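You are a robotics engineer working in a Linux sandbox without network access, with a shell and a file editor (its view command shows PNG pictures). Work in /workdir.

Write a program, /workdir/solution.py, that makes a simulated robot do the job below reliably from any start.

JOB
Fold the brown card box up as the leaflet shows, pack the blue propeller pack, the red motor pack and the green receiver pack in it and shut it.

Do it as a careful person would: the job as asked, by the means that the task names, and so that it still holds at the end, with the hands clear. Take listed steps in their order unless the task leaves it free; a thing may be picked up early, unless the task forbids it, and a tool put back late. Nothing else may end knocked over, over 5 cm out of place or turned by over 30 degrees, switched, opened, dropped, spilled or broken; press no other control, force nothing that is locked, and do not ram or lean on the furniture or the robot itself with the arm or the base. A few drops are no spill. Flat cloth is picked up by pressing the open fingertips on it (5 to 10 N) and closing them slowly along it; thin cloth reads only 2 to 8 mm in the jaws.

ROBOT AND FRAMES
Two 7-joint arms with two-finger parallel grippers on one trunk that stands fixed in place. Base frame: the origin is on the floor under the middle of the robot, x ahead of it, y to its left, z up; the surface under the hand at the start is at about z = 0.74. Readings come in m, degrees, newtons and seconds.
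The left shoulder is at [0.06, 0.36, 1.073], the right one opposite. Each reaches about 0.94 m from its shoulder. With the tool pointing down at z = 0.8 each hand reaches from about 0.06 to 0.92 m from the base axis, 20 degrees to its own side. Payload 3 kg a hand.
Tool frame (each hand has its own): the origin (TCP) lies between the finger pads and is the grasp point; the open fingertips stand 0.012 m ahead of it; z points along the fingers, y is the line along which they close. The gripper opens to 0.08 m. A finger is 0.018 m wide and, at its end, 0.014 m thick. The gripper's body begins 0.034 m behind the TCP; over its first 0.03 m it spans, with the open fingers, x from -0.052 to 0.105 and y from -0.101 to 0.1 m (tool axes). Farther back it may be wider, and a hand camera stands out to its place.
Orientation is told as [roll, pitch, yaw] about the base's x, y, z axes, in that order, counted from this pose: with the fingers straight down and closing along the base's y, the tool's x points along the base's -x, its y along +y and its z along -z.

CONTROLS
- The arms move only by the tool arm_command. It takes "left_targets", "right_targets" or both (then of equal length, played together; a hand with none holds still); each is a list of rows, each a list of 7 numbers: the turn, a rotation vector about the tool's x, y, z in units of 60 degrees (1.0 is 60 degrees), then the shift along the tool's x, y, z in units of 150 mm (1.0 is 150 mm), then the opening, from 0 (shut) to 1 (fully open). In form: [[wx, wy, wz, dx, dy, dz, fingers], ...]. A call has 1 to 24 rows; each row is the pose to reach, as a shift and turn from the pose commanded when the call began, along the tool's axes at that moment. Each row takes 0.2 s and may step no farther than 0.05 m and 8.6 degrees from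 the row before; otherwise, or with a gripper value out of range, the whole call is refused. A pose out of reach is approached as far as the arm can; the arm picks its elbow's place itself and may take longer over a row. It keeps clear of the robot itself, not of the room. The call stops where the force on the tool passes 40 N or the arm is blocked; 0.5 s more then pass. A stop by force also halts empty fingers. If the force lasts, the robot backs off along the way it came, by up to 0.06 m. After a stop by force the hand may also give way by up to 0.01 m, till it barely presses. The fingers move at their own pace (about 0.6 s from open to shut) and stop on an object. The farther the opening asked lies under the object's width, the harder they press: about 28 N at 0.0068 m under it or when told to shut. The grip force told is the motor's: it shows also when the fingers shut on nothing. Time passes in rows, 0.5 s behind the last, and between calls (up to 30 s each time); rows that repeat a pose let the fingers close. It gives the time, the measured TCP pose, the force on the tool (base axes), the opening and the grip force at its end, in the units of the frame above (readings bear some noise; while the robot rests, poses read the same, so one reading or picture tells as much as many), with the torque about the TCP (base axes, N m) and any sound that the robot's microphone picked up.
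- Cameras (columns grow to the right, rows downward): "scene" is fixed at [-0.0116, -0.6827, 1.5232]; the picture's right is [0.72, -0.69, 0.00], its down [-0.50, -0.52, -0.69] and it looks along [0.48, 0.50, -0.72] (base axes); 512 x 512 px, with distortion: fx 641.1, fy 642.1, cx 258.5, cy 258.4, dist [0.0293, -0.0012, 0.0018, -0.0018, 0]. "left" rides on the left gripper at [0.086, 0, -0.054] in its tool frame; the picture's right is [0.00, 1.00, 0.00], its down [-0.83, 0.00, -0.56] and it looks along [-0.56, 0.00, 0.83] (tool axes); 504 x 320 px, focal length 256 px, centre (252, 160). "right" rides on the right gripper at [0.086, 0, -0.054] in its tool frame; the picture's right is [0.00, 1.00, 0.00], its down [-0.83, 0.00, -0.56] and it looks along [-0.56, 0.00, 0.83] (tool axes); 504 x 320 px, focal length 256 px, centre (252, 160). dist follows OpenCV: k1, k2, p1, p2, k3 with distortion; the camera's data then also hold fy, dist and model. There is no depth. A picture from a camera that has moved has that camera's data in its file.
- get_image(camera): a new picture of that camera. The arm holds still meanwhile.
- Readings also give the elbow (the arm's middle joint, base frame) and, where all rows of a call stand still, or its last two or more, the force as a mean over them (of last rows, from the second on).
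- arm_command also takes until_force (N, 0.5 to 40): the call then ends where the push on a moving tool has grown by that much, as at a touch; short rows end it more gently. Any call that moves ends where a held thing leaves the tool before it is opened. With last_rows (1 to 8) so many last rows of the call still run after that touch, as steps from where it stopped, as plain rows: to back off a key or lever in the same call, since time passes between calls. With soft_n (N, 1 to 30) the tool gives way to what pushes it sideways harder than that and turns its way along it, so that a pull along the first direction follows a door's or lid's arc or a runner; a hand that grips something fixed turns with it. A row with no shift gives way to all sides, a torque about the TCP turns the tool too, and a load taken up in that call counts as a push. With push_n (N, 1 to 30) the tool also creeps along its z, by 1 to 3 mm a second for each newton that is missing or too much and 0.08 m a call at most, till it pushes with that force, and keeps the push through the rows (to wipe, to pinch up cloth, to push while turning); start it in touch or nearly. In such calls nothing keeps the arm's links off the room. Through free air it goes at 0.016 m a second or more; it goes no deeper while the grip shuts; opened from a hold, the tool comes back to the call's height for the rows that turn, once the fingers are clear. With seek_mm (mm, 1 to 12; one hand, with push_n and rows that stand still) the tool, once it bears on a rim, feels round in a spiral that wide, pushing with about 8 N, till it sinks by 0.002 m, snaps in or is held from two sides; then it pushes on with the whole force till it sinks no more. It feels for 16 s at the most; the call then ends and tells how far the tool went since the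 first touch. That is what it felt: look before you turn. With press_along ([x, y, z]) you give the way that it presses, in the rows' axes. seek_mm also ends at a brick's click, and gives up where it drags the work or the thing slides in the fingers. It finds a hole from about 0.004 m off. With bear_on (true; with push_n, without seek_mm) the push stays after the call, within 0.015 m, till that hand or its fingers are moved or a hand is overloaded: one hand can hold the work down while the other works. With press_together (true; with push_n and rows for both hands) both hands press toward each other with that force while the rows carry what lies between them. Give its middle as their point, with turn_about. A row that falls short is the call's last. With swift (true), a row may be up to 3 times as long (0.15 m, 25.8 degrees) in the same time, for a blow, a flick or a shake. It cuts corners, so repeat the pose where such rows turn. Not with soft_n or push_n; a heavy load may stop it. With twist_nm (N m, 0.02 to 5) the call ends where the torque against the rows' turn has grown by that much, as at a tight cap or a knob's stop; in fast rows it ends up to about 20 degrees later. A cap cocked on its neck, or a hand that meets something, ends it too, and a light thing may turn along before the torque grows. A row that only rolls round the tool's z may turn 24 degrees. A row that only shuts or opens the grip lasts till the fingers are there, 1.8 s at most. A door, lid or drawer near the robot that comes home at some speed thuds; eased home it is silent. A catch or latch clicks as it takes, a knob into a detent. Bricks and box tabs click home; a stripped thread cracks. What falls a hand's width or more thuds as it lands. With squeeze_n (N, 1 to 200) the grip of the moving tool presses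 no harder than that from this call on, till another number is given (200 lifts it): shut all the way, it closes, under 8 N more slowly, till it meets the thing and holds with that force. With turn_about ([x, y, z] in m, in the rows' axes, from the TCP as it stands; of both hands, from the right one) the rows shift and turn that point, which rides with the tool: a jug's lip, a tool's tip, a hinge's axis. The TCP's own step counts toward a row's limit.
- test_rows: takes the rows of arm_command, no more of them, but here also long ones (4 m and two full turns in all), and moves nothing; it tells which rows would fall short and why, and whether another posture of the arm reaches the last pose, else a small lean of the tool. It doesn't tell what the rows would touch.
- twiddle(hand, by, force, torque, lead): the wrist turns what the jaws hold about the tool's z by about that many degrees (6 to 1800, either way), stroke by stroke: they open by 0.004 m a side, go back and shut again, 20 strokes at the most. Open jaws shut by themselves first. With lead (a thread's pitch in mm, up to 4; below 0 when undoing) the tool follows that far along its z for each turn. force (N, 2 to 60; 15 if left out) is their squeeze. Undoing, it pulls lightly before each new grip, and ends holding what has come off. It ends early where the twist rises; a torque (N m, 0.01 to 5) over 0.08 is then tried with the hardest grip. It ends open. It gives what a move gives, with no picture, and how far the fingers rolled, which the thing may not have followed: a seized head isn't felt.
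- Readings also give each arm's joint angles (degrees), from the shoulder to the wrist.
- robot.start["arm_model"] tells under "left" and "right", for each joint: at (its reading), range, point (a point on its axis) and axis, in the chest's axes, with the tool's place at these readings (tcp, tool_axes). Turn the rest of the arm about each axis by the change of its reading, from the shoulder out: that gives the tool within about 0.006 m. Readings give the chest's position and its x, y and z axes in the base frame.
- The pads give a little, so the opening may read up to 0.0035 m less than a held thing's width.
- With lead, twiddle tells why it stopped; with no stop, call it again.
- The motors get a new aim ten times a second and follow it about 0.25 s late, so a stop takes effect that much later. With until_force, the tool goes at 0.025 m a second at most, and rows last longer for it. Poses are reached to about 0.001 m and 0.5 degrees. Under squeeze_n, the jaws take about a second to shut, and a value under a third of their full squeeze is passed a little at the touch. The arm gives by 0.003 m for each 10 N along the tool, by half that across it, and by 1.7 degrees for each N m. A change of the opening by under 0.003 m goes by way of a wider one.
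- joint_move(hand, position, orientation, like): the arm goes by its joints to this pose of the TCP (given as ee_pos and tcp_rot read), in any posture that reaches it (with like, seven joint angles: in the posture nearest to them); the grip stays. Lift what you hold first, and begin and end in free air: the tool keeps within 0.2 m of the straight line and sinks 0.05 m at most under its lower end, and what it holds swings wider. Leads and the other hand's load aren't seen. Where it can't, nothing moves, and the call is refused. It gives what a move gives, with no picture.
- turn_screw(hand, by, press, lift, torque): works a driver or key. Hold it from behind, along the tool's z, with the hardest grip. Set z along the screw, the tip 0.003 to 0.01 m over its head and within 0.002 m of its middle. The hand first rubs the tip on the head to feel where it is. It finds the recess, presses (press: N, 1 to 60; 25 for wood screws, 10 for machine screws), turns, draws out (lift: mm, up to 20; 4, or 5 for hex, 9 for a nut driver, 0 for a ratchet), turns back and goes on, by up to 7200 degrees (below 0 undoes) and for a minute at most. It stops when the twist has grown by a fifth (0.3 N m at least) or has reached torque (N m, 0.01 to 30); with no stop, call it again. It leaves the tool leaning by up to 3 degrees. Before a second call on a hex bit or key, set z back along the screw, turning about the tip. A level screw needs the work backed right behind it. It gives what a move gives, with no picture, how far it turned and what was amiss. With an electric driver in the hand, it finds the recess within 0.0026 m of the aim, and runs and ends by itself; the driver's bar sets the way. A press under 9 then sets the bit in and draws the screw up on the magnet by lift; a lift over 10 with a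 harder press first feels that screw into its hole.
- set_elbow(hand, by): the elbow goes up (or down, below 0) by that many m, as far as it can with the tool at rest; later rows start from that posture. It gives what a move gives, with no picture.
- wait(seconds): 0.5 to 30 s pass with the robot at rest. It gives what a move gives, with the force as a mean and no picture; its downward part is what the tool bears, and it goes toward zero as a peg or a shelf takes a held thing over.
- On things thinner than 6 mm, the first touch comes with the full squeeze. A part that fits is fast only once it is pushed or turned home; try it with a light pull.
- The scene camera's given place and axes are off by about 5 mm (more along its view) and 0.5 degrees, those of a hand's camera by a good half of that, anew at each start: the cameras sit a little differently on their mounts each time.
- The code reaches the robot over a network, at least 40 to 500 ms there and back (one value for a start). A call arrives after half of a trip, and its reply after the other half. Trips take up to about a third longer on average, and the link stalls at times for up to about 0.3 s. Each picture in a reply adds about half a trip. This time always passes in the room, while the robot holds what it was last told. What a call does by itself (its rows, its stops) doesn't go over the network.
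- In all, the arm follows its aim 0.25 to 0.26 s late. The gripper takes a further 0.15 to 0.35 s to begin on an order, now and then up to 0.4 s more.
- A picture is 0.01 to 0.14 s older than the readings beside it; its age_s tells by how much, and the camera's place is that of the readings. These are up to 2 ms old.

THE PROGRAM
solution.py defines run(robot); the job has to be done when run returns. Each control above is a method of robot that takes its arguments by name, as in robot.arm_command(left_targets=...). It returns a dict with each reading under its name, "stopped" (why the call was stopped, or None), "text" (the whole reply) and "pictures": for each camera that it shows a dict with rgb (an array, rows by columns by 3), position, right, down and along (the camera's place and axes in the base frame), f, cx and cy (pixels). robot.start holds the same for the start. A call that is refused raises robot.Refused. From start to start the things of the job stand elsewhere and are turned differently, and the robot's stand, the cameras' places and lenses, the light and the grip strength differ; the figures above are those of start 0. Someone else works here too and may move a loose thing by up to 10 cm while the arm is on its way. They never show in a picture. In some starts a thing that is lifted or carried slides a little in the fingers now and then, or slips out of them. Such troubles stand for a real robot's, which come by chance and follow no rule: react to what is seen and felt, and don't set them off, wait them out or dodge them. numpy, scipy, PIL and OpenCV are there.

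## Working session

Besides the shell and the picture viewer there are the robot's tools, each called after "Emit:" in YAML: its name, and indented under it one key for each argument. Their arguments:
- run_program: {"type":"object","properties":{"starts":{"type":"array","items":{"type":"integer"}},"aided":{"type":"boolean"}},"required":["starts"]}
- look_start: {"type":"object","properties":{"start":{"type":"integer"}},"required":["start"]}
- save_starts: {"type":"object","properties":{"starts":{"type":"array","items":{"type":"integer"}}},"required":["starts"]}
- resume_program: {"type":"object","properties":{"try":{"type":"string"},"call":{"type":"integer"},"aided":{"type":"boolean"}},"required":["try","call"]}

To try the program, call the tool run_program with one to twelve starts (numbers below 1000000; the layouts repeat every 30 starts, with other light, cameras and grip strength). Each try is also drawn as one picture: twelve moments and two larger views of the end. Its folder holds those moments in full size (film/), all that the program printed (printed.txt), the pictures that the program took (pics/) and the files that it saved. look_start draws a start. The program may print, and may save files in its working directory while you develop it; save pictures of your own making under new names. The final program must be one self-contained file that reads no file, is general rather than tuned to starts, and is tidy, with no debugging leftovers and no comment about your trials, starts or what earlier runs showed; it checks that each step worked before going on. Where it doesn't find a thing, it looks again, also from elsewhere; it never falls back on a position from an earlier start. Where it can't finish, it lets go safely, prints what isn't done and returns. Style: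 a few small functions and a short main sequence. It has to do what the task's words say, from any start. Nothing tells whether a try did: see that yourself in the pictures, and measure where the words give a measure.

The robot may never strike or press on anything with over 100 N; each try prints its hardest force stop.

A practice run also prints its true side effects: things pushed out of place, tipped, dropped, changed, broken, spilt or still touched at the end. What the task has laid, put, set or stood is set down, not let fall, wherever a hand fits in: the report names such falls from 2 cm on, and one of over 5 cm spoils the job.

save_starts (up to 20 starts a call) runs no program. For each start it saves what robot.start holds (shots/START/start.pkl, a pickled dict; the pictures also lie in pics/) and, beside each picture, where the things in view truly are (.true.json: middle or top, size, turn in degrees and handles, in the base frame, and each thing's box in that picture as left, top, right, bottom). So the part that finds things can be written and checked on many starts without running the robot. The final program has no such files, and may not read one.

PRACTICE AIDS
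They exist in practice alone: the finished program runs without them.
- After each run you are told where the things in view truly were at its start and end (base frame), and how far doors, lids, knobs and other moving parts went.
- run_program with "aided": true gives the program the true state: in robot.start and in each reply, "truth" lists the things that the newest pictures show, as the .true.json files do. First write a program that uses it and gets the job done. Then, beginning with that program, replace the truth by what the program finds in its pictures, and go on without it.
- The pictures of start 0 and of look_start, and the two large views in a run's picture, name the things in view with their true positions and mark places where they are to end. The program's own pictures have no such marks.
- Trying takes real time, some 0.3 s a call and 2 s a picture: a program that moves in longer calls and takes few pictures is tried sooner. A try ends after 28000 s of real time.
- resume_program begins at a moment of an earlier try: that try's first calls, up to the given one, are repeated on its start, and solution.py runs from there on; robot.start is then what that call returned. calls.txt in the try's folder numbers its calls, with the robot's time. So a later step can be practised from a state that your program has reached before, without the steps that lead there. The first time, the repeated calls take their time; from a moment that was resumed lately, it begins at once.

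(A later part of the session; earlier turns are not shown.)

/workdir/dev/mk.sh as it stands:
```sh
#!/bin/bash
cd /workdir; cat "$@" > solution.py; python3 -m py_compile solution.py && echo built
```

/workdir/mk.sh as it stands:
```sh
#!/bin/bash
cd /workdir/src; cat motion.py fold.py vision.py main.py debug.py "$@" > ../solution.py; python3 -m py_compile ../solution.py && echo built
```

```bash
cd /workdir; cat src/vision.py; cat src/debug.py
```

```text
# ---------------------------------------------------------------- the box's shape

Panel = namedtuple("Panel", "parent pivot axis corners")


def mirrored(*half):
    return [*half, *[(-x, y) for x, y in half[::-1]]]


def cut_out():
    """The blank's panels as they lie flat, each with the crease that joins it to its parent."""
    def along(parent, y, *half):
        return Panel(parent, vec(0, y, CARD / 2), vec(np.sign(y), 0, 0), vec(*mirrored(*half)))

    lid, flap, top = -WALL_Y - WALL, -WALL_Y - WALL - LID, WALL_Y + WALL
    panels = {"base": along(None, 0, (SIDE_X, -WALL_Y), (SIDE_X, WALL_Y)),
              "front wall": along("base", WALL_Y, (72, WALL_Y), (72, top)),
              "wall top": along("front wall", top, (69, top), (69, INNER_Y)),
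              "inner wall": along("wall top", INNER_Y, (69, INNER_Y), (66, 193.6), (56, 193.6), (56, 196.6), (23, 196.6), (23, 193.6)),
              "back wall": along("base", -WALL_Y, (SIDE_X, -WALL_Y), (SIDE_X, lid)),
              "lid": along("back wall", lid, (68.4, lid), (68.4, flap)),
              "flap": along("lid", flap, (62.8, flap), (51, flap - FLAP))}
    wing = vec((WING_X, -144.5), (75, -147), (85, -153), (97, -168), (110.2, -191), (110.2, -277.8), (WING_X, -295))
    ear = vec((74.2, EAR_Y), (74.2, 142.5), (111, 142.5), (121, 122.5), (121, EAR_Y))
    wall = vec((SIDE_X, -84), (SIDE_X, 84), (SIDE_X + WALL, 84), (SIDE_X + WALL, -84))
    for side, name in SIDES:
        panels[f"{name} side"] = Panel("base", vec(side * SIDE_X, 0, CARD / 2), vec(0, -side, 0), wall * (side, 1))
        panels[f"{name} wing"] = Panel("lid", vec(side * WING_X, 0, CARD / 2), vec(0, -side, 0), wing * (side, 1))
        for end, part in ENDS:
            panels[f"{name} {part} ear"] = Panel(f"{name} side", vec(0, end * EAR_Y, CARD / 2), vec(end, 0, 0), ear * (side, end))
    return panels


PANELS = cut_out()
FOLDS = list(PANELS)[1:]


def placed(shape):
    """Each panel's axes and origin in the base frame, for a shape told as x, y, yaw and the angles of the folds."""
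    places = {"base": (turn("z", shape[2]), vec(*shape[:2], TABLE))}
    bends = Rotation.from_rotvec([np.radians(angle) * PANELS[name].axis for name, angle in zip(FOLDS, shape[3:])]).as_matrix()
    for name, bend in zip(FOLDS, bends):
        (axes, origin), pivot = places[PANELS[name].parent], PANELS[name].pivot
        places[name] = axes @ bend, origin + axes @ (pivot - bend @ pivot)
    return [np.array(part) for part in zip(*places.values())]


def rims():
    """Points along the panels' edges, each with its panel's number, its edge's way and the way out of the panel."""
    found = []
    for number, panel in enumerate(PANELS.values()):
        wound = np.sign(cv2.contourArea(np.float32(panel.corners), True))
        for start, end in zip(panel.corners, np.roll(panel.corners, -1, axis=0)):
            count, way = int(np.linalg.norm(end - start) / 5), (end - start) / np.linalg.norm(end - start)
            found += [(number, (*start + (end - start) * (k + 0.5) / count, CARD / 2), (*way, 0), (wound * way[1], -wound * way[0], 0))
                      for k in range(count if count > 1 else 0)]
    return [np.array(part) for part in zip(*found)]


def carried(places, panels, points):
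    """Where points of the flat blank are once their panels are so placed."""
    return np.einsum("nij,nj->ni", places[0][panels], points) + places[1][panels]


RIM_PANEL, RIM_POINT, RIM_WAY, RIM_OUT = rims()
FACES = [(number, np.c_[panel.corners, np.full(len(panel.corners), z)]) for number, panel in enumerate(PANELS.values()) for z in (0, CARD)]
CORNER, CORNER_PANEL = np.vstack([face for _, face in FACES]), np.concatenate([[number] * len(face) for number, face in FACES])
FACE_ENDS = np.cumsum([len(face) for _, face in FACES])[:-1]


# ---------------------------------------------------------------- seeing

Pack = namedtuple("Pack", "name size berth channel purity")
PACKS = (Pack("green receiver pack", (58, 34, 17), (-27, 28), 1, 0.2), Pack("red motor pack", (44, 40, 20), (33, 28), 0, 0.5),
         Pack("blue propeller pack", (84, 34, 18), (0, -39), 2, 0.27))
CREEPING = "far side", "near side", "back wall", "flap"
FINGER_ROWS, FLAT, MOUNT_SPREAD = 215, np.zeros(len(FOLDS)), vec(3, 3, 6, 0.3, 0.3, 0.3, 0.4)


def over_table(tan, brightness, brown):
    """How much redder each pixel is than the table at the same brightness, and how much redder card is."""
    def fit(offset, span):
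        table = np.full(120, np.percentile(smooth, 6) + offset)
        for _ in range(6):
            above = smooth - table[at]
            card = above > span / 2
            span = np.clip((above @ card + 0.06) / (card.sum() + 1) - above @ ~card / ((~card).sum() + 1), 0.035, 0.08)
            table += gaussian_filter1d(np.bincount(at, above - span * card, 120), 1.5) / counts
        return np.abs(above - span * card).mean() - offset / 200, tan - table[levels], span

    levels = np.int32(20 * brightness)
    smooth, at = cv2.blur(tan, (5, 5))[brown][::7], levels[brown][::7]
    counts = gaussian_filter1d(np.bincount(at, minlength=120) + 1.0, 1.5)
    return min(fit(0.01, 0.06), fit(-0.01, 0.045), key=lambda result: result[0])[1:]


class View:
    """A hand camera's picture.  Card is told from the table by its redder tan; `card` is 1 on it and 0 off it."""

    def __init__(self, camera, picture, error):
        self.camera, self.rgb, self.focal = camera, np.asarray(picture["rgb"]), picture["f"]
        self.centre = vec(picture["cx"], picture["cy"]) - 0.5
        self.told = 1000 * vec(*picture["position"]), vec(picture["right"], picture["down"], picture["along"]).T
        self.mount(error)
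        red, green, blue = np.log(cv2.GaussianBlur(np.float32(self.rgb) + 2, (0, 0), 0.8)).transpose(2, 0, 1)
        warmth, tan = green - blue, red - 1.3 * green + 0.3 * blue
        warmth -= np.percentile(warmth, 70)
        brown = (np.abs(warmth) < 0.1) & (np.abs(tan - np.median(tan[np.abs(warmth) < 0.1])) < 0.12) & (self.rgb[..., 0] < 250)
        tan, span = over_table(tan, green, cv2.erode(np.uint8(brown), np.ones((9, 9))) > 0)
        self.warm = np.clip(0.5 + (warmth + 0.14) / 0.12, 0, 1)
        self.card = np.clip(tan / span, 0, 1) * self.warm
        hidden = (np.abs(tan) > 0.22) | (self.warm < 0.5) & (np.arange(len(tan)) > FINGER_ROWS)[:, None]
        self.seen = 1 - cv2.dilate(cv2.medianBlur(np.float32(hidden), 3), np.ones((5, 5)))
        self.votes = ((self.card - 0.5) * self.seen)[::2, ::2].copy()

    def mount(self, error):
        """Corrects the camera's place by a shift and a turn in its own axes."""
        place, axes = self.told
        self.place, self.axes = place + axes @ error[:3], axes @ Rotation.from_rotvec(np.radians(error[3:6])).as_matrix()

    def pixels(self, points):
        local = (points - self.place) @ self.axes
        return self.centre + self.focal * local[..., :2] / np.maximum(local[..., 2:], 20)

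    def on_plane(self, pixels, height):
        rays = np.c_[(pixels - self.centre) / self.focal, np.ones(len(pixels))] @ self.axes.T
        return (self.place + rays * (TABLE + height - self.place[2]) / rays[:, 2:])[:, :2]

    def silhouette(self, places, scale=1):
        mask = np.zeros(self.card[::scale, ::scale].shape, np.uint8)
        for corners in np.split(np.int32(16 / scale * self.pixels(carried(places, CORNER_PANEL, CORNER)) + 0.5), FACE_ENDS):
            cv2.fillPoly(mask, [corners], 1, shift=4)
        return mask


def sample(picture, pixels):
    return cv2.remap(np.float32(picture), np.float32(pixels), None, cv2.INTER_LINEAR)


def agreement(views, shape):
    """How much more card than other things the shape covers in the pictures."""
    places = placed(shape)
    return sum(view.votes[view.silhouette(places, 2) > 0].sum() for view in views)


def edges(view, shape, reach):
    """Pairs the points on the shape's silhouette with the card's edge in the picture; also tells how many there were to pair."""
    places = placed(shape)
    eye = np.einsum("nji,nj->ni", places[0][RIM_PANEL], view.place - carried(places, RIM_PANEL, RIM_POINT))
    points = RIM_POINT - np.outer(np.sign((eye * RIM_OUT).sum(axis=1) * eye[:, 2]), (0, 0, CARD / 2))
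    at, ahead = (view.pixels(carried(places, RIM_PANEL, points + shift)) for shift in (0, RIM_WAY))
    way = (ahead - at) / np.maximum(np.linalg.norm(ahead - at, axis=1, keepdims=True), 1e-6)
    across, steps = way[:, ::-1] * (1, -1), np.arange(-reach - 3, reach + 3.1, 0.5)
    mask = sample(view.silhouette(places), at[:, None] + across[:, None] * vec(-5, -2.2, 2.2, 5)[:, None]) > 0.5
    flip = mask[:, :2].all(axis=1) * 1.0 * ~mask[:, 2:].any(axis=1) - mask[:, 2:].all(axis=1) * 1.0 * ~mask[:, :2].any(axis=1)
    out = across * flip[:, None]
    line = at[:, None] + out[:, None] * steps[:, None]
    profile = gaussian_filter1d(np.mean([sample(view.card, line + k * way[:, None]) for k in (-1.5, 0, 1.5)], axis=0), 1.5, axis=1)
    fall = profile[:, :-10] - profile[:, 10:]
    best, rows = fall[:, 1:-1].argmax(axis=1) + 1, np.arange(len(at))
    weights = np.maximum(fall - 0.6 * fall[rows, best, None], 0) * (np.abs(np.arange(fall.shape[1]) - best[:, None]) < 6) + 1e-9
    found = at + out * (weights @ steps[5:-5] / weights.sum(axis=1))[:, None]
    visible = (flip != 0) & (sample(view.seen, line[:, 4:-4]).min(axis=1) > 0.9)
    kept = visible & (fall[rows, best] > 0.33)
    return RIM_PANEL[kept], points[kept], found[kept], out[kept], visible.sum()


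def refine(views, shape, mounts, fold_spread, mount_spread=0 * MOUNT_SPREAD):
    """Fits the shape, and the cameras' mounts if they have any spread, to the card's edges.

    Returns both, and the part of the silhouette that lies on an edge.
    """
    scale = np.r_[20, 20, 10, fold_spread, np.tile(mount_spread, len(HANDS))]
    start, free = np.r_[shape, mounts.ravel()], np.flatnonzero(scale)

    def unpack(change):
        values = start.copy()
        values[free] += change * scale[free]
        for view in views:
            view.mount(values[len(shape):].reshape(mounts.shape)[HANDS.index(view.camera)])
        return values[:len(shape)], values[len(shape):].reshape(mounts.shape)

    def misses(change):
        shape, mounts = unpack(change)
        places = placed(shape)
        return np.concatenate([((view.pixels(carried(places, panels, points)) - found) * out).sum(axis=1) + mounts[HANDS.index(view.camera), 6]
                               for view, (panels, points, found, out, _) in zip(views, pairs)])

    change = np.zeros(len(free))
    for reach, slack in ((8, 3), (4, 1.5), (3, 0.8), (2, 0.6)):
        pairs = [edges(view, unpack(change)[0], reach) for view in views]
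        for _ in range(2):
            miss = misses(change)
            slopes = np.stack([(misses(change + 0.01 * unit) - miss) / 0.01 for unit in np.eye(len(free))], axis=1)
            weighted = slopes.T / (1 + (miss / slack) ** 2) / 2
            change -= np.linalg.solve(weighted @ slopes + np.eye(len(free)), weighted @ miss + change)
    return *unpack(change), np.sum(np.abs(misses(change)) < 1.5) / max(40, sum(pair[-1] for pair in pairs))


def climb(score, start, steps, halvings):
    """Changes one value at a time by ever smaller steps as long as the score grows."""
    best, top = start, score(start)
    for part in 0.5 ** np.arange(halvings):
        moved = True
        while moved:
            moved = False
            for index, sign in product(np.flatnonzero(steps), (1, -1)):
                trial = best + sign * part * steps * (np.arange(len(best)) == index)
                if (value := score(trial)) > top:
                    best, top, moved = trial, value, True
    return best


def find_shape(views, guesses, loose):
    """The shape near one of the guesses that covers the card best, with a liking for the first; only `loose` folds may change."""
    def score(guess, shape):
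        return agreement(views, shape) - 0.4 * np.abs(shape - guess)[3:].sum() - 1e6 * (shape[3:].min() < -6)

    found = []
    for guess in guesses:
        moved = climb(partial(score, guess), guess, np.r_[24, 24, 6, FLAT], 3)
        found.append(climb(partial(score, guess), moved, np.r_[4, 4, 1, 16 * loose], 4))
    return max(found, key=partial(score, guesses[0]))


def search(views, shape, reach):
    """The likeliest few places of the box round about the given one."""
    shifts = np.arange(-reach, reach + 1, 45)
    places = [shape + np.r_[x, y, yaw, 0 * shape[3:]] for x, y, yaw in product(shifts, shifts, (-30, -15, 0, 15, 30))]
    return sorted(places, key=partial(agreement, views))[-3:]


def find_leaflet(views):
    """The middle of the leaflet's foot, where the table meets white paper along a straight line."""
    grid = np.dstack(np.broadcast_arrays(*np.meshgrid(np.arange(440, 800, 1.5), np.arange(-600, 300, 3)), TABLE + CARD))
    edge = 0
    for view in views:
        grey = sample(1 - view.warm, view.pixels(grid))
        warm = sample(view.warm, view.pixels(grid))
        edge = np.maximum(edge, np.roll(warm, 2, axis=1) * np.roll(grey, -2, axis=1))
    length = cv2.GaussianBlur(cv2.blur(edge, (1, int(LEAFLET / 3)), borderType=cv2.BORDER_CONSTANT), (0, 0), 1.5)
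    return Frame(*grid[np.unravel_index(length.argmax(), length.shape)][:2], 0) if length.max() > 0.3 else None


def pack_spots(view, pack):
    """The places where a blob of the pack's colour stands on a footprint of its size, each with its misfit."""
    rgb = cv2.GaussianBlur(np.float32(view.rgb), (0, 0), 0.6) + 4
    own, others = rgb[..., pack.channel], np.delete(rgb, pack.channel, axis=2).max(axis=2)
    mask = cv2.morphologyEx(np.uint8(1 - others / own > pack.purity), cv2.MORPH_CLOSE, np.ones((5, 5)))
    for blob in cv2.findContours(mask, cv2.RETR_EXTERNAL, cv2.CHAIN_APPROX_SIMPLE)[0]:
        hull = cv2.convexHull(blob)[:, 0]
        if cv2.contourArea(hull) < 120 or hull.min() < 1 or (hull.max(axis=0) + 2 > mask.shape[::-1]).any():
            continue
        length, width, height = pack.size
        for size, doubt in ((pack.size, 0), ((length, height, width), 2)):
            area, foot = cv2.intersectConvexConvex(*[np.float32(view.on_plane(hull, z)) for z in (1, size[2] + 1)])
            if area > 100:
                (x, y), sides, yaw = cv2.minAreaRect(foot)
                spot = Frame(x, y, yaw + 90 * (sides[1] > sides[0]), size=size)
                yield np.abs(np.sort(sides)[::-1] + 2 - size[:2]).max() + doubt + 20 * max(0, 0.85 - area / np.prod(sides)), spot


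class Eyes:
    """Keeps track of the box, its folds, the packs and the leaflet with the two hand cameras."""

    def __init__(self, arms):
        self.arms, self.mounts = arms, np.zeros((len(HANDS), len(MOUNT_SPREAD)))
        self.packs, self.hindered, self.leaflet = {}, Counter(), None
        self.believe(np.r_[450, -120, 0, FLAT])

    def believe(self, shape):
        self.shape, self.box = shape, Frame(*shape[:3])
        self.box.fold = dict(zip(FOLDS, shape[3:]))

    def folded(self, angles):
        return np.r_[self.shape[:3], list({**self.box.fold, **angles}.values())]

    def views(self, cameras=HANDS):
        return [View(camera, self.arms.look(camera), self.mounts[HANDS.index(camera)]) for camera in cameras]

    def find_things(self, views):
        """Finds the flat blank, the leaflet and the packs, sets the cameras' mounts right, and tells whether all views agree."""
        rough = find_shape(views, search(views, self.shape, 180), FLAT)
        shape, mounts, fit = refine(views, rough, np.zeros_like(self.mounts), FLAT, MOUNT_SPREAD)
        self.leaflet = find_leaflet(views)
        if fit < 0.85 or not self.leaflet:
            return False
        self.mounts = mounts
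        self.believe(shape)
        self.see_packs(views)
        return True

    def see_box(self, expect, cameras=HANDS):
        """Looks at the box after a step that was to bring the folds in `expect` to those angles, and tells whether it was found."""
        views = self.views(cameras)
        worked = np.array([name in expect for name in FOLDS])
        spread = 3 * (worked | np.isin(FOLDS, CREEPING) & (self.shape[3:] > 25))
        guesses = [self.folded(expect), self.shape]
        shape, _, fit = refine(views, find_shape(views, guesses, worked), self.mounts, spread)
        if fit < 0.7:
            guesses = [shape, *search(views, guesses[0], 135), *search(views, guesses[1], 135)]
            anew, _, better = refine(views, find_shape(views, guesses, FLAT + 1), self.mounts, FLAT + 3)
            shape, fit = (anew, better) if better > 0.72 else (shape, fit)
        if fit > 0.6:
            self.believe(np.r_[shape[:3], np.maximum(shape[3:], 0)])
            self.see_packs(views)
        return fit > 0.6

    def see_packs(self, views):
        """Notes where the packs are that these views show whole, and returns those packs."""
        seen = {}
        for pack in PACKS:
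            misfit, spot = min((found for view in views for found in pack_spots(view, pack)), key=lambda found: found[0], default=(99, None))
            if misfit < 5.5:
                seen[pack] = spot
        self.packs.update(seen)
        return seen

    def see_pack(self, pack):
        return pack in self.see_packs(self.views(["left"]))

# ================= practice layer
import sys,builtins
def print(*a): builtins.print(*a,file=sys.stdout if "mock" in sys.argv[0] else open("log.txt","a"))
np.set_printoptions(precision=1,suppress=True,linewidth=220)
class Spy:
    def __init__(s,robot):
        s.r=robot; s.Refused=robot.Refused; s.start=robot.start; s.truth={}; s.lately=set(); s.fresh=set(); s.n=0; s.eyes=None; s.last=robot.start; s.quiet=False; s.take(robot.start)
    def take(s,rep):
        if 'left_ee_pos' in rep: s.last=rep
        t=rep.get('truth')
        if t:
            if isinstance(t,dict): t=t.get('things',t)
            s.fresh={rename(x['name'].replace('brown card box ','')) for x in t}; s.lately|=s.fresh
            for x in t: s.truth[rename(x['name'].replace('brown card box ',''))]=x
        return rep
    def __getattr__(s,name):
        f=getattr(s.r,name)
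        def call(**kw):
            rep=s.take(f(**kw)); s.n+=1
            if not s.quiet: s.show(name,kw,rep)
            return rep
        return call
    def ang(s): return ' '.join(ab(k)+'=%.0f'%v['now'] for k,v in s.truth.items() if 'now' in v and abs(v['now'])>0.9 and k in s.fresh and 'switch' not in k and not ('ear' in k.split()[-1] and 87<v['now']<93)) if s.truth else ''
    def show(s,name,kw,rep):
        fr=sys._getframe(2)
        while fr.f_code.co_name in('move','go','look','both','each','play','views','<lambda>','<dictcomp>','<listcomp>'): fr=fr.f_back
        B=s.eyes.box if s.eyes else Frame(0,0,0); r=s.last; o=f"[{s.n}] {fr.f_code.co_name}:{fr.f_lineno}"
        open('joints.txt','a').write(repr((s.n,r['left_joint angles'],r['right_joint angles'],'meet the other' in rep['text'],'leant' in rep['text']))+'\n')
        if name=='get_image':
            import json
            open('views.jsonl','a').write(json.dumps(dict(n=s.n,cam=kw['camera'],truth=rep.get('truth'),tag=getattr(s,'tag',None),hands={k:r[k] for k in r if k.endswith(('ee_pos','tcp_rot','gripper_width'))}))+'\n'); return
        for h in HANDS:
            R=turn('xyz',r[h+'_tcp_rot'])@DOWN; p=1000*vec(*r[h+'_ee_pos'])+12*R[:,2]; f=B.axes.T@vec(*r.get(h+'_mean force',r[h+'_ft_force']))
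            if h+'_targets' in kw or kw.get('hand')==h: o+=f" {h[0].upper()}{B.local(p)} g{1000*r[h+'_gripper_width']:.1f}/{r[h+'_gripper_force']:.0f} F{np.round(f).astype(int)}"
            elif np.linalg.norm(f)>2.5: o+=f" {h[0]}F{np.round(f).astype(int)}"
        if 'brown card box' in s.truth:
            t=s.truth['brown card box']; o+=f" b{np.round(B.local(1000*vec(*t['centre']))-(0,0,1.5)).astype(int)}{(t['yaw']-B.yaw)%360-180:.0f}"+(f" t{t['tilt']}" if t['tilt'] else '')
        extra=[l for l in rep['text'].split('\n') if not l.startswith(('left_','right_','chest','clock','stops so far','left joints','right joints'))]
        print(o,s.ang(),[e[:160] for e in extra if e] or '')
    def true_pose(s):
        T={k:s.truth[k] for k in s.lately}
        M={'brown card box':(0,0),'far side':(71.5,0),'near side':(-71.5,0),'front wall':(0,86.5),'back wall':(0,-86.5)}
        if abs(T.get('back wall',{'now':9})['now'])<3: M['lid']=(0,-137.5)
        if abs(T.get('front wall',{'now':9})['now'])<3: M['wall top']=(0,137.5)
        k=[n for n in M if n in T]
        if len(k)<3: return np.full(3,np.nan)
        A=np.array([complex(*M[n]) for n in k]); B=1000*np.array([complex(*T[n].get('pivot',T[n]['centre'])[:2]) for n in k])
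        a=np.angle(np.sum((B-B.mean())*np.conj(A-A.mean()))); c=B.mean()-A.mean()*np.exp(1j*a)
        return np.array([c.real,c.imag,np.degrees(a)])
def rename(k): return k.replace('left','far').replace('right','near').replace('lid wing','wing').replace('lid flap','flap')
def ab(k): return ''.join(w[0] for w in k.replace('front wall','F W').split())
_refine,_Eyes,_run=refine,Eyes,run
FITS=[]
def refine(*a):
    r=_refine(*a); FITS.append(round(r[2],2)); return r
class Eyes(_Eyes):
    def __init__(s,arms): super().__init__(arms); s.spy=arms.robot; s.spy.eyes=s; s.spy.tag=('cal',{})
    def note(s,what,ok,expect={}):
        P=s.spy; T={k:P.truth[k] for k in P.lately}
        o=[f"{ab(k)}{a:.0f}"+(f"/{T[k]['now']:.0f}" if k in T else '') for k,a in s.box.fold.items() if k in expect or k in T and abs(T[k]['now']-a)>6]
        o+=[f"{p.name[0].upper()}{np.round(s.box.local(f.origin)[:2]).astype(int)}"+(f"!{e}" if p.name in T and np.abs(e:=f.origin[:2]-1000*vec(*T[p.name]['centre'][:2])).max()>3 else '')+('T' if f.size!=p.size else '') for p,f in s.packs.items()]
        print(f'SEE[{P.n}]',what,ok,*FITS,s.shape[:3],'err',s.shape[:3]-P.true_pose(),*o); FITS.clear(); P.lately=set()
        open('state.txt','a').write(repr((P.n,s.shape.round(2).tolist(),s.mounts.round(3).tolist(),s.leaflet and s.leaflet.origin[:2].tolist(),{p.name:(*f.origin[:2].tolist(),float(f.yaw),f.size) for p,f in s.packs.items()}))+'\n')
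        return ok
    def views(s,*a): s.spy.lately=set(); return super().views(*a)
    def find_things(s,v): return s.note('find',super().find_things(v))
    def see_box(s,e,*a): s.spy.tag=('box',e); return s.note('box',super().see_box(e,*a),e)
    def see_pack(s,p): s.spy.tag=('pack',p.name); return s.note(p.name.split()[0],super().see_pack(p))
def run(robot): _run(Spy(robot))
def resumed(robot,state):
    arms=Arms(Spy(robot)); eyes=Eyes(arms); _,shape,mounts,leaf,packs=state
    eyes.believe(np.array(shape)); eyes.mounts=np.array(mounts); eyes.leaflet=Frame(*leaf,0); eyes.packs={p:Frame(*packs[p.name]) for p in PACKS}
    return arms,eyes
```

```bash
cd /workdir; ./mk.sh; cat dev/locks.py; cat dev/tr.sh dev/l.sh dev/g.sh
```

```text
built
import re,glob,sys
for run in sys.argv[1:]:
  for d in sorted(glob.glob(f'runs/{run}_start*')):
    L=[l for l in open(d+'/log.txt') if ' lock_front:' in l or ' hold_sides:' in l]
    if not L: continue
    def A(l,k):
        m=re.search(r' '+k+r'=(-?\d+)',l); return m[1] if m else '-'
    H=[l for l in L if 'hold_sides' in l]; K=[l for l in L if 'lock_front' in l]
    o=d[5:].replace('start','')+' '
    if H: o+='R'+re.sub(r'\s+',' ',re.search(r' R(\[.*?\] g[\d.]+)',H[-1])[1])+' F'+re.search(r' F\[(.*?)\]',H[-1])[1].split()[2]+' b'+','.join(re.search(r' b\[(.*?)\]',H[-1])[1].split())+' '
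    if len(K)>3: o+=f"s{A(K[3],'fs')}/{A(K[3],'ns')} e{A(K[3],'ffe')}/{A(K[3],'nfe')} "
    for l in K[2:-1]:
        g=re.search(r' L\[.*?\] g([\d.]+)',l)
        o+=f"{A(l,'wt')},{A(l,'iw')}g{g[1] if g else ''}"+'*'*l.count('click')+' '
    print(o[:200])
# troubles of a run
for d in /workdir/runs/$1_*; do echo "== $(basename $d)"; grep -n "^While\|^Not done\|^The \|Error" $d/log.txt | sed 's/While trying to //' | cut -c1-${2:-170}; grep -A12 Traceback $d/printed.txt | tail -4; done
# run start from to
sed -n "$3,$4p" /workdir/runs/$1_start$2/log.txt | sed -E 's/  +/ /g; s/\[ /[/g; s/ \]/]/g; s/ (rfe|lfe|rs|ls|rbe|lbe|fw)=(88|89|9[0-4])//g' | cut -c1-${5:-220}
# run start pattern [width]
grep -E "$3" /workdir/runs/$1_start$2/log.txt | sed -E 's/  +/ /g; s/\[ /[/g; s/ \]/]/g' | cut -c1-${4:-180}
```

Emit:
run_program:
  starts: [18,24,29,26,1,2,9,11,15,16,23,8]
  aided: true

```text
start 18: the program ran to its end; ended at 826 s after 358 calls; force stops 0; side effects: none; picture: runs/105_start18/film.png
truly, at the start (base frame, m): brown card box middle [0.354, -0.115, 0.741], turned -173.0 degrees; blue propeller pack middle [0.585, 0.131, 0.749], turned -56.0 degrees; brown card box inside top [0.354, -0.117, 0.743], turned -173.0 degrees; red motor pack middle [0.324, 0.141, 0.75], turned -162.0 degrees; green receiver pack middle [0.423, 0.177, 0.748], turned 54.0 degrees; box leaflet middle [0.649, -0.17, 0.873], turned -90.0 degrees; brown card box left side middle [0.45, -0.103, 0.741], turned to -0.0 degrees (shut 90.0, open 0.0); brown card box left front ear middle [0.436, 0.008, 0.741], turned to -0.0 degrees (shut 90.0, open 0.0); brown card box left back ear middle [0.464, -0.214, 0.741], turned to 0.0 degrees (shut 90.0, open 0.0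); brown card box front wall middle [0.34, -0.004, 0.741], turned to -0.0 degrees (shut 90.0, open 0.0); brown card box back wall middle [0.368, -0.227, 0.741], turned to -0.0 degrees (shut 90.0, open 0.0); brown card box wall top middle [0.336, 0.025, 0.741], turned to -0.0 degrees (shut 90.0, open 0.0); brown card box inner wall middle [0.332, 0.053, 0.741], turned to 0.0 degrees (shut 90.0, open 0.0); brown card box left lid wing middle [0.468, -0.325, 0.741], turned to 0.0 degrees (shut 90.0, open 0.0); brown card box right front ear middle [0.243, -0.016, 0.741], turned to -0.0 degrees (shut 90.0, open 0.0); brown card box lid middle [0.382, -0.333, 0.741], turned to 0.0 degrees (shut 90.0, open 0.0)
truly, at the end (base frame, m): brown card box middle [0.371, 0.035, 0.741], turned 177.0 degrees; brown card box wall top middle [0.375, 0.119, 0.793], turned to 81.2 degrees (shut 90.0, open 0.0); brown card box lid flap middle [0.375, 0.11, 0.774], turned to 87.8 degrees (shut 90.0, open 0.0); brown card box inner wall middle [0.375, 0.115, 0.768], turned to 97.9 degrees (shut 90.0, open 0.0); brown card box front wall middle [0.375, 0.122, 0.767], turned to 89.5 degrees (shut 90.0, open 0.0); brown card box lid middle [0.371, 0.028, 0.794], turned to 91.8 degrees (shut 90.0, open 0.0); brown card box left lid wing middle [0.439, 0.028, 0.774], turned to 88.5 degrees (shut 90.0, open 0.0); brown card box left side middle [0.443, 0.032, 0.767], turned to 89.2 degrees (shut 90.0, open 0.0); brown card box back wall middle [0.368, -0.053, 0.767], turned to 87.5 degrees (shut 90.0, open 0.0); brown card box right lid wing middle [0.304, 0.034, 0.774], turned to 88.9 degrees (shut 90.0, open 0.0); brown card box right side middle [0.3, 0.038, 0.767], turned to 89.9 degrees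 (shut 90.0, open 0.0); box leaflet middle [0.649, -0.17, 0.873], turned -90.0 degrees
truly, parts that move: brown card box left side turns from 90 (shut) to 0 (open) degrees: -0 at the start, -0 to 125.7 on the way, 89.2 at the end; brown card box left front ear turns from 90 (shut) to 0 (open) degrees: -0 at the start, -0 to 167.6 on the way, 89.6 at the end; brown card box left back ear turns from 90 (shut) to 0 (open) degrees: 0 at the start, 0 to 165.9 on the way, 89.6 at the end; brown card box front wall turns from 90 (shut) to 0 (open) degrees: -0 at the start, -0.5 to 90.5 on the way, 89.5 at the end; brown card box back wall turns from 90 (shut) to 0 (open) degrees: -0 at the start, -0.5 to 90.5 on the way, 87.5 at the end; brown card box wall top turns from 90 (shut) to 0 (open) degrees: -0 at the start, -0.1 to 81.3 on the way, 81.2 at the end; brown card box inner wall turns from 90 (shut) to 0 (open) degrees: 0 at the start, 0 to 108.7 on the way, 97.9 at the end; brown card box left lid wing turns from 90 (shut) to 0 (open) degrees: 0 at the start, 0 to 171.5 on the way, 88.5 at the end

start 24: the program ran to its end; ended at 846 s after 357 calls; force stops 1, the hardest at 40 N; side effects: none; picture: runs/105_start24/film.png
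truly, at the start (base frame, m): brown card box middle [0.5, -0.171, 0.741], turned 161.0 degrees; blue propeller pack middle [0.406, 0.07, 0.749], turned 73.0 degrees; brown card box inside top [0.5, -0.173, 0.743], turned 161.0 degrees; red motor pack middle [0.489, 0.074, 0.75], turned -103.0 degrees; green receiver pack middle [0.578, 0.103, 0.748], turned -74.0 degrees; box leaflet middle [0.749, -0.22, 0.873], turned -90.0 degrees; brown card box inner wall middle [0.557, -0.011, 0.741], turned to 0.0 degrees (shut 90.0, open 0.0); label carton middle [0.783, -0.275, 1.249], turned -94.0 degrees; brown card box left back ear middle [0.555, -0.309, 0.741], turned to 0.0 degrees (shut 90.0, open 0.0); lens carton middle [0.783, -0.191, 1.247], turned -89.0 degrees; brown card box left side middle [0.592, -0.203, 0.741], turned to 0.0 degrees (shut 90.0, open 0.0); brown card box wall top middle [0.547, -0.038, 0.741], turned to 0.0 degrees (shut 90.0, open 0.0); brown card box back wall middle [0.463, -0.277, 0.741], turned to 0.0 degrees (shut 90.0, open 0.0); brown card box right front ear middle [0.446, -0.033, 0.741], turned to -0.0 degrees (shut 90.0, open 0.0); lamp strip carton middle [0.783, -0.367, 1.262], turned -87.0 degrees; brown card box front wall middle [0.538, -0.065, 0.741], turned to -0.0 degrees (shut 90.0, open 0.0)
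truly, at the end (base frame, m): brown card box middle [0.468, -0.076, 0.741], turned 178.0 degrees; brown card box wall top middle [0.471, 0.007, 0.793], turned to 87.3 degrees (shut 90.0, open 0.0); brown card box lid flap middle [0.471, -0.001, 0.773], turned to 87.5 degrees (shut 90.0, open 0.0); brown card box front wall middle [0.472, 0.011, 0.767], turned to 89.4 degrees (shut 90.0, open 0.0); brown card box inner wall middle [0.471, 0.003, 0.768], turned to 91.9 degrees (shut 90.0, open 0.0); brown card box lid middle [0.468, -0.083, 0.793], turned to 92.1 degrees (shut 90.0, open 0.0); brown card box left lid wing middle [0.536, -0.082, 0.773], turned to 88.9 degrees (shut 90.0, open 0.0); brown card box left side middle [0.54, -0.079, 0.767], turned to 89.2 degrees (shut 90.0, open 0.0); brown card box back wall middle [0.465, -0.164, 0.767], turned to 87.5 degrees (shut 90.0, open 0.0); brown card box right lid wing middle [0.401, -0.077, 0.773], turned to 89.0 degrees (shut 90.0, open 0.0); brown card box right side middle [0.397, -0.074, 0.767], turned to 90.0 degrees (shut 90.0, open 0.0); box leaflet middle [0.749, -0.22, 0.873], turned -90.0 degrees; label carton middle [0.783, -0.275, 1.249], turned -94.0 degrees; lens carton middle [0.783, -0.191, 1.247], turned -89.0 degrees; lamp strip carton middle [0.783, -0.367, 1.262], turned -87.0 degrees
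truly, parts that move: brown card box inner wall turns from 90 (shut) to 0 (open) degrees: 0 at the start, 0 to 106.8 on the way, 91.9 at the end; brown card box left back ear turns from 90 (shut) to 0 (open) degrees: 0 at the start, 0 to 166.5 on the way, 89.5 at the end; brown card box left side turns from 90 (shut) to 0 (open) degrees: 0 at the start, 0 to 125 on the way, 89.2 at the end; brown card box wall top turns from 90 (shut) to 0 (open) degrees: 0 at the start, -0.2 to 96.3 on the way, 87.3 at the end; brown card box back wall turns from 90 (shut) to 0 (open) degrees: 0 at the start, -0.9 to 90.5 on the way, 87.5 at the end; brown card box right front ear turns from 90 (shut) to 0 (open) degrees: -0 at the start, -0 to 167.2 on the way, 89.6 at the end; brown card box front wall turns from 90 (shut) to 0 (open) degrees: -0 at the start, -0.4 to 90.5 on the way, 89.4 at the end; brown card box right back ear turns from 90 (shut) to 0 (open) degrees: 0 at the start, 0 to 168 on the way, 89.5 at the end

start 29: the program ran to its end; ended at 908 s after 393 calls; force stops 1, the hardest at 40 N; side effects: none; picture: runs/105_start29/film.png
truly, at the start (base frame, m): brown card box middle [0.458, -0.207, 0.741], turned -174.0 degrees; blue propeller pack middle [0.398, 0.103, 0.749], turned -32.0 degrees; brown card box inside top [0.459, -0.209, 0.743], turned -174.0 degrees; red motor pack middle [0.412, 0.029, 0.75], turned -174.0 degrees; green receiver pack middle [0.527, 0.074, 0.748], turned -71.0 degrees; brown card box back wall middle [0.471, -0.319, 0.741], turned to -0.0 degrees (shut 90.0, open 0.0); label carton middle [0.733, -0.275, 1.249], turned -94.0 degrees; brown card box right back ear middle [0.375, -0.329,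 0.741], turned to 0.0 degrees (shut 90.0, open 0.0); brown card box right side middle [0.362, -0.218, 0.741], turned to -0.0 degrees (shut 90.0, open 0.0); lens carton middle [0.733, -0.191, 1.247], turned -89.0 degrees; skid carton middle [0.733, -0.103, 1.255], turned -92.0 degrees; brown card box left back ear middle [0.567, -0.307, 0.741], turned to 0.0 degrees (shut 90.0, open 0.0); box leaflet middle [0.701, -0.237, 0.873], turned -90.0 degrees; brown card box left side middle [0.555, -0.196, 0.741], turned to -0.0 degrees (shut 90.0, open 0.0); brown card box lid middle [0.483, -0.425, 0.741], turned to 0.0 degrees (shut 90.0, open 0.0); brown card box right lid wing middle [0.397, -0.438, 0.741], turned to 0.0 degrees (shut 90.0, open 0.0)
truly, at the end (base frame, m): brown card box middle [0.422, -0.074, 0.741], turned 179.0 degrees; brown card box wall top middle [0.424, 0.009, 0.793], turned to 89.7 degrees (shut 90.0, open 0.0); brown card box lid flap middle [0.424, 0.001, 0.773], turned to 87.6 degrees (shut 90.0, open 0.0); brown card box front wall middle [0.424, 0.013, 0.767], turned to 89.4 degrees (shut 90.0, open 0.0); brown card box inner wall middle [0.424, 0.005, 0.767], turned to 89.5 degrees (shut 90.0, open 0.0); brown card box lid middle [0.422, -0.081, 0.793], turned to 92.0 degrees (shut 90.0, open 0.0); brown card box left lid wing middle [0.49, -0.08, 0.773], turned to 88.8 degrees (shut 90.0, open 0.0); brown card box left side middle [0.494, -0.076, 0.767], turned to 89.2 degrees (shut 90.0, open 0.0); brown card box back wall middle [0.42, -0.162, 0.767], turned to 87.5 degrees (shut 90.0, open 0.0); brown card box right lid wing middle [0.355, -0.076, 0.773], turned to 89.0 degrees (shut 90.0, open 0.0); brown card box right side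 middle [0.351, -0.073, 0.767], turned to 89.8 degrees (shut 90.0, open 0.0); box leaflet middle [0.701, -0.237, 0.873], turned -90.0 degrees; label carton middle [0.733, -0.275, 1.249], turned -94.0 degrees; lens carton middle [0.733, -0.191, 1.247], turned -89.0 degrees; light switch middle [0.786, 0.16, 1.15], turned to 9.0 degrees (shut -9.0, open 9.0); skid carton middle [0.733, -0.103, 1.255], turned -92.0 degrees
truly, parts that move: brown card box back wall turns from 90 (shut) to 0 (open) degrees: -0 at the start, -0.8 to 90.5 on the way, 87.5 at the end; brown card box right back ear turns from 90 (shut) to 0 (open) degrees: 0 at the start, 0 to 167.5 on the way, 89.4 at the end; brown card box right side turns from 90 (shut) to 0 (open) degrees: -0 at the start, -0.1 to 125.1 on the way, 89.8 at the end; brown card box left back ear turns from 90 (shut) to 0 (open) degrees: 0 at the start, 0 to 166.5 on the way, 89.5 at the end; brown card box left side turns from 90 (shut) to 0 (open) degrees: -0 at the start, -0 to 127.1 on the way, 89.2 at the end; brown card box lid turns from 90 (shut) to 0 (open) degrees: 0 at the start, -1.8 to 92 on the way, 92 at the end; brown card box right lid wing turns from 90 (shut) to 0 (open) degrees: 0 at the start, 0 to 171.4 on the way, 89 at the end; brown card box inner wall turns from 90 (shut) to 0 (open) degrees: 0 at the start, 0 to 109.3 on the way, 89.5 at the end

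start 26: the program ran to its end; ended at 777 s after 363 calls; force stops 3, the hardest at 40 N; side effects: none; picture: runs/105_start26/film.png
truly, at the start (base frame, m): brown card box middle [0.44, -0.206, 0.741], turned 165.0 degrees; blue propeller pack middle [0.53, 0.113, 0.749], turned -64.0 degrees; brown card box inside top [0.439, -0.208, 0.743], turned 165.0 degrees; red motor pack middle [0.627, 0.075, 0.75], turned 32.0 degrees; green receiver pack middle [0.351, 0.115, 0.748], turned 41.0 degrees; lens carton middle [0.733, -0.191, 1.247], turned -89.0 degrees; box leaflet middle [0.699, -0.22, 0.873], turned -90.0 degrees; brown card box left side middle [0.534, -0.231, 0.741], turned to -0.0 degrees (shut 90.0, open 0.0); brown card box left back ear middle [0.505, -0.339, 0.741], turned to 0.0 degrees (shut 90.0, open 0.0); brown card box back wall middle [0.411, -0.315, 0.741], turned to -0.0 degrees (shut 90.0, open 0.0); brown card box left front ear middle [0.562, -0.122, 0.741], turned to -0.0 degrees (shut 90.0, open 0.0); brown card box front wall middle [0.468, -0.097, 0.741], turned to -0.0 degrees (shut 90.0, open 0.0); brown card box right side middle [0.346, -0.181, 0.741], turned to -0.0 degrees (shut 90.0, open 0.0); brown card box wall top middle [0.476, -0.069, 0.741], turned to -0.0 degrees (shut 90.0, open 0.0); brown card box right back ear middle [0.318, -0.289, 0.741], turned to 0.0 degrees (shut 90.0, open 0.0); brown card box inner wall middle [0.483, -0.042, 0.741], turned to 0.0 degrees (shut 90.0, open 0.0)
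truly, at the end (base frame, m): brown card box middle [0.419, -0.069, 0.741], turned 179.0 degrees; brown card box wall top middle [0.421, 0.015, 0.793], turned to 81.2 degrees (shut 90.0, open 0.0); brown card box lid flap middle [0.421, 0.007, 0.772], turned to 87.3 degrees (shut 90.0, open 0.0); brown card box inner wall middle [0.421, 0.011, 0.768], turned to 97.9 degrees (shut 90.0, open 0.0); brown card box front wall middle [0.421, 0.018, 0.767], turned to 89.5 degrees (shut 90.0, open 0.0); brown card box lid middle [0.419, -0.076, 0.793], turned to 92.4 degrees (shut 90.0, open 0.0); brown card box left lid wing middle [0.487, -0.074, 0.773], turned to 89.0 degrees (shut 90.0, open 0.0); brown card box back wall middle [0.418, -0.156, 0.767], turned to 87.5 degrees (shut 90.0, open 0.0); brown card box left side middle [0.491, -0.07, 0.767], turned to 89.2 degrees (shut 90.0, open 0.0); brown card box right lid wing middle [0.352, -0.071, 0.773], turned to 88.0 degrees (shut 90.0, open 0.0); brown card box right side middle [0.348, -0.067, 0.767], turned to 89.7 degrees (shut 90.0, open 0.0); box leaflet middle [0.699, -0.22, 0.873], turned -90.0 degrees; lens carton middle [0.733, -0.191, 1.247], turned -89.0 degrees
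truly, parts that move: brown card box left side turns from 90 (shut) to 0 (open) degrees: -0 at the start, -0 to 125.5 on the way, 89.2 at the end; brown card box left back ear turns from 90 (shut) to 0 (open) degrees: 0 at the start, 0 to 168.6 on the way, 89.6 at the end; brown card box back wall turns from 90 (shut) to 0 (open) degrees: -0 at the start, -0.6 to 90.5 on the way, 87.5 at the end; brown card box left front ear turns from 90 (shut) to 0 (open) degrees: -0 at the start, -0 to 164.8 on the way, 89.6 at the end; brown card box front wall turns from 90 (shut) to 0 (open) degrees: -0 at the start, -0.3 to 90.5 on the way, 89.5 at the end; brown card box right side turns from 90 (shut) to 0 (open) degrees: -0 at the start, -0 to 126.2 on the way, 89.7 at the end; brown card box wall top turns from 90 (shut) to 0 (open) degrees: -0 at the start, -0.2 to 96.9 on the way, 81.2 at the end; brown card box right back ear turns from 90 (shut) to 0 (open) degrees: 0 at the start, 0 to 166.1 on the way, 89.4 at the end

start 1: the program ran to its end; ended at 816 s after 389 calls; force stops 0; side effects: none; picture: runs/105_start1/film.png
truly, at the start (base frame, m): brown card box middle [0.411, -0.218, 0.741], turned 171.0 degrees; blue propeller pack middle [0.533, 0.011, 0.749], turned -88.0 degrees; brown card box inside top [0.41, -0.22, 0.743], turned 171.0 degrees; red motor pack middle [0.621, 0.11, 0.75], turned 74.0 degrees; green receiver pack middle [0.472, 0.065, 0.748], turned -75.0 degrees; light switch middle [0.786, 0.16, 1.15], turned to 9.0 degrees (shut -9.0, open 9.0); bearing carton middle [0.733, -0.012, 1.243], turned -87.0 degrees; box leaflet middle [0.699, -0.22, 0.873], turned -90.0 degrees; label carton middle [0.733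, -0.275, 1.249], turned -94.0 degrees; lens carton middle [0.733, -0.191, 1.247], turned -89.0 degrees; brown card box left side middle [0.506, -0.234, 0.741], turned to -0.0 degrees (shut 90.0, open 0.0); skid carton middle [0.733, -0.103, 1.255], turned -92.0 degrees; lamp strip carton middle [0.733, -0.367, 1.262], turned -87.0 degrees; brown card box left back ear middle [0.488, -0.344, 0.741], turned to 0.0 degrees (shut 90.0, open 0.0); brown card box left front ear middle [0.524, -0.123, 0.741], turned to -0.0 degrees (shut 90.0, open 0.0); brown card box back wall middle [0.392, -0.329, 0.741], turned to -0.0 degrees (shut 90.0, open 0.0)
truly, at the end (base frame, m): brown card box middle [0.418, -0.072, 0.741], turned 177.0 degrees; brown card box wall top middle [0.422, 0.011, 0.793], turned to 88.0 degrees (shut 90.0, open 0.0); brown card box lid flap middle [0.422, 0.003, 0.774], turned to 87.9 degrees (shut 90.0, open 0.0); brown card box front wall middle [0.422, 0.014, 0.767], turned to 89.4 degrees (shut 90.0, open 0.0); brown card box inner wall middle [0.422, 0.007, 0.768], turned to 91.2 degrees (shut 90.0, open 0.0); brown card box lid middle [0.418, -0.08, 0.794], turned to 91.6 degrees (shut 90.0, open 0.0); brown card box left lid wing middle [0.485, -0.079, 0.774], turned to 87.8 degrees (shut 90.0, open 0.0); brown card box left side middle [0.49, -0.076, 0.767], turned to 89.1 degrees (shut 90.0, open 0.0); brown card box back wall middle [0.413, -0.16, 0.767], turned to 87.4 degrees (shut 90.0, open 0.0); brown card box right lid wing middle [0.35, -0.073, 0.774], turned to 88.6 degrees (shut 90.0, open 0.0); brown card box right side middle [0.346, -0.069, 0.767], turned to 89.7 degrees (shut 90.0, open 0.0); box leaflet middle [0.699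, -0.22, 0.873], turned -90.0 degrees; bearing carton middle [0.733, -0.012, 1.243], turned -87.0 degrees; label carton middle [0.733, -0.275, 1.249], turned -94.0 degrees; lens carton middle [0.733, -0.191, 1.247], turned -89.0 degrees; light switch middle [0.786, 0.16, 1.15], turned to 9.0 degrees (shut -9.0, open 9.0)
truly, parts that move: light switch turns from -9 (shut) to 9 (open) degrees: 9 at the start, 9 to 9 on the way, 9 at the end; brown card box left side turns from 90 (shut) to 0 (open) degrees: -0 at the start, -0 to 123 on the way, 89.1 at the end; brown card box left back ear turns from 90 (shut) to 0 (open) degrees: 0 at the start, 0 to 167.6 on the way, 89.5 at the end; brown card box left front ear turns from 90 (shut) to 0 (open) degrees: -0 at the start, -0 to 167.3 on the way, 89.6 at the end; brown card box back wall turns from 90 (shut) to 0 (open) degrees: -0 at the start, -0.7 to 90.5 on the way, 87.4 at the end; brown card box right back ear turns from 90 (shut) to 0 (open) degrees: 0 at the start, 0 to 168.2 on the way, 89.4 at the end; brown card box right side turns from 90 (shut) to 0 (open) degrees: -0 at the start, -0.1 to 128.7 on the way, 89.7 at the end; brown card box inner wall turns from 90 (shut) to 0 (open) degrees: 0 at the start, 0 to 108.3 on the way, 91.2 at the end

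start 2: the program ran to its end; ended at 854 s after 336 calls; force stops 1, the hardest at 40 N; side effects: none; picture: runs/105_start2/film.png
truly, at the start (base frame, m): brown card box middle [0.43, 0.003, 0.741], turned 156.0 degrees; blue propeller pack middle [0.381, 0.242, 0.749], turned 68.0 degrees; brown card box inside top [0.429, 0.001, 0.743], turned 156.0 degrees; red motor pack middle [0.475, 0.25, 0.75], turned -87.0 degrees; green receiver pack middle [0.629, 0.213, 0.748], turned -129.0 degrees; brown card box left side middle [0.519, -0.036, 0.741], turned to -0.0 degrees (shut 90.0, open 0.0); brown card box left front ear middle [0.564, 0.067, 0.741], turned to -0.0 degrees (shut 90.0, open 0.0); brown card box front wall middle [0.475, 0.105, 0.741], turned to -0.0 degrees (shut 90.0, open 0.0); box leaflet middle [0.699, -0.07, 0.873], turned -90.0 degrees; brown card box left back ear middle [0.474, -0.139, 0.741], turned to 0.0 degrees (shut 90.0, open 0.0); brown card box back wall middle [0.385, -0.1, 0.741], turned to -0.0 degrees (shut 90.0, open 0.0); brown card box wall top middle [0.486, 0.132, 0.741], turned to -0.0 degrees (shut 90.0, open 0.0); brown card box right side middle [0.341, 0.042, 0.741], turned to -0.0 degrees (shut 90.0, open 0.0); brown card box inner wall middle [0.498, 0.158, 0.741], turned to -0.0 degrees (shut 90.0, open 0.0); brown card box right front ear middle [0.386, 0.145, 0.741], turned to -0.0 degrees (shut 90.0, open 0.0); brown card box right back ear middle [0.296, -0.061, 0.741], turned to 0.0 degrees (shut 90.0, open 0.0)
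truly, at the end (base frame, m): brown card box middle [0.416, -0.015, 0.741], turned 178.0 degrees; brown card box wall top middle [0.42, 0.068, 0.792], turned to 91.6 degrees (shut 90.0, open 0.0); brown card box lid flap middle [0.419, 0.06, 0.773], turned to 87.5 degrees (shut 90.0, open 0.0); brown card box front wall middle [0.42, 0.071, 0.767], turned to 89.4 degrees (shut 90.0, open 0.0); brown card box inner wall middle [0.42, 0.064, 0.767], turned to 87.6 degrees (shut 90.0, open 0.0); brown card box lid middle [0.416, -0.022, 0.793], turned to 92.1 degrees (shut 90.0, open 0.0); brown card box left lid wing middle [0.483, -0.022, 0.773], turned to 89.8 degrees (shut 90.0, open 0.0); brown card box left side middle [0.488, -0.018, 0.767], turned to 89.3 degrees (shut 90.0, open 0.0); brown card box back wall middle [0.413, -0.103, 0.767], turned to 87.5 degrees (shut 90.0, open 0.0); brown card box right lid wing middle [0.349, -0.016, 0.773], turned to 90.7 degrees (shut 90.0, open 0.0); brown card box right side middle [0.345, -0.012, 0.767], turned to 89.7 degrees (shut 90.0, open 0.0); box leaflet middle [0.699, -0.07, 0.873], turned -90.0 degrees
truly, parts that move: brown card box left side turns from 90 (shut) to 0 (open) degrees: -0 at the start, -0 to 126.7 on the way, 89.3 at the end; brown card box left front ear turns from 90 (shut) to 0 (open) degrees: -0 at the start, -0 to 166 on the way, 89.6 at the end; brown card box front wall turns from 90 (shut) to 0 (open) degrees: -0 at the start, -0.4 to 90.5 on the way, 89.4 at the end; brown card box left back ear turns from 90 (shut) to 0 (open) degrees: 0 at the start, 0 to 166.6 on the way, 89.4 at the end; brown card box back wall turns from 90 (shut) to 0 (open) degrees: -0 at the start, -0.4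 to 90.5 on the way, 87.5 at the end; brown card box wall top turns from 90 (shut) to 0 (open) degrees: -0 at the start, -0.1 to 97.5 on the way, 91.6 at the end; brown card box right side turns from 90 (shut) to 0 (open) degrees: -0 at the start, -0.7 to 126.6 on the way, 89.7 at the end; brown card box inner wall turns from 90 (shut) to 0 (open) degrees: -0 at the start, -0 to 104.8 on the way, 87.6 at the end

start 9: the program ran to its end; ended at 807 s after 337 calls; force stops 3, the hardest at 40 N; side effects: none; picture: runs/105_start9/film.png
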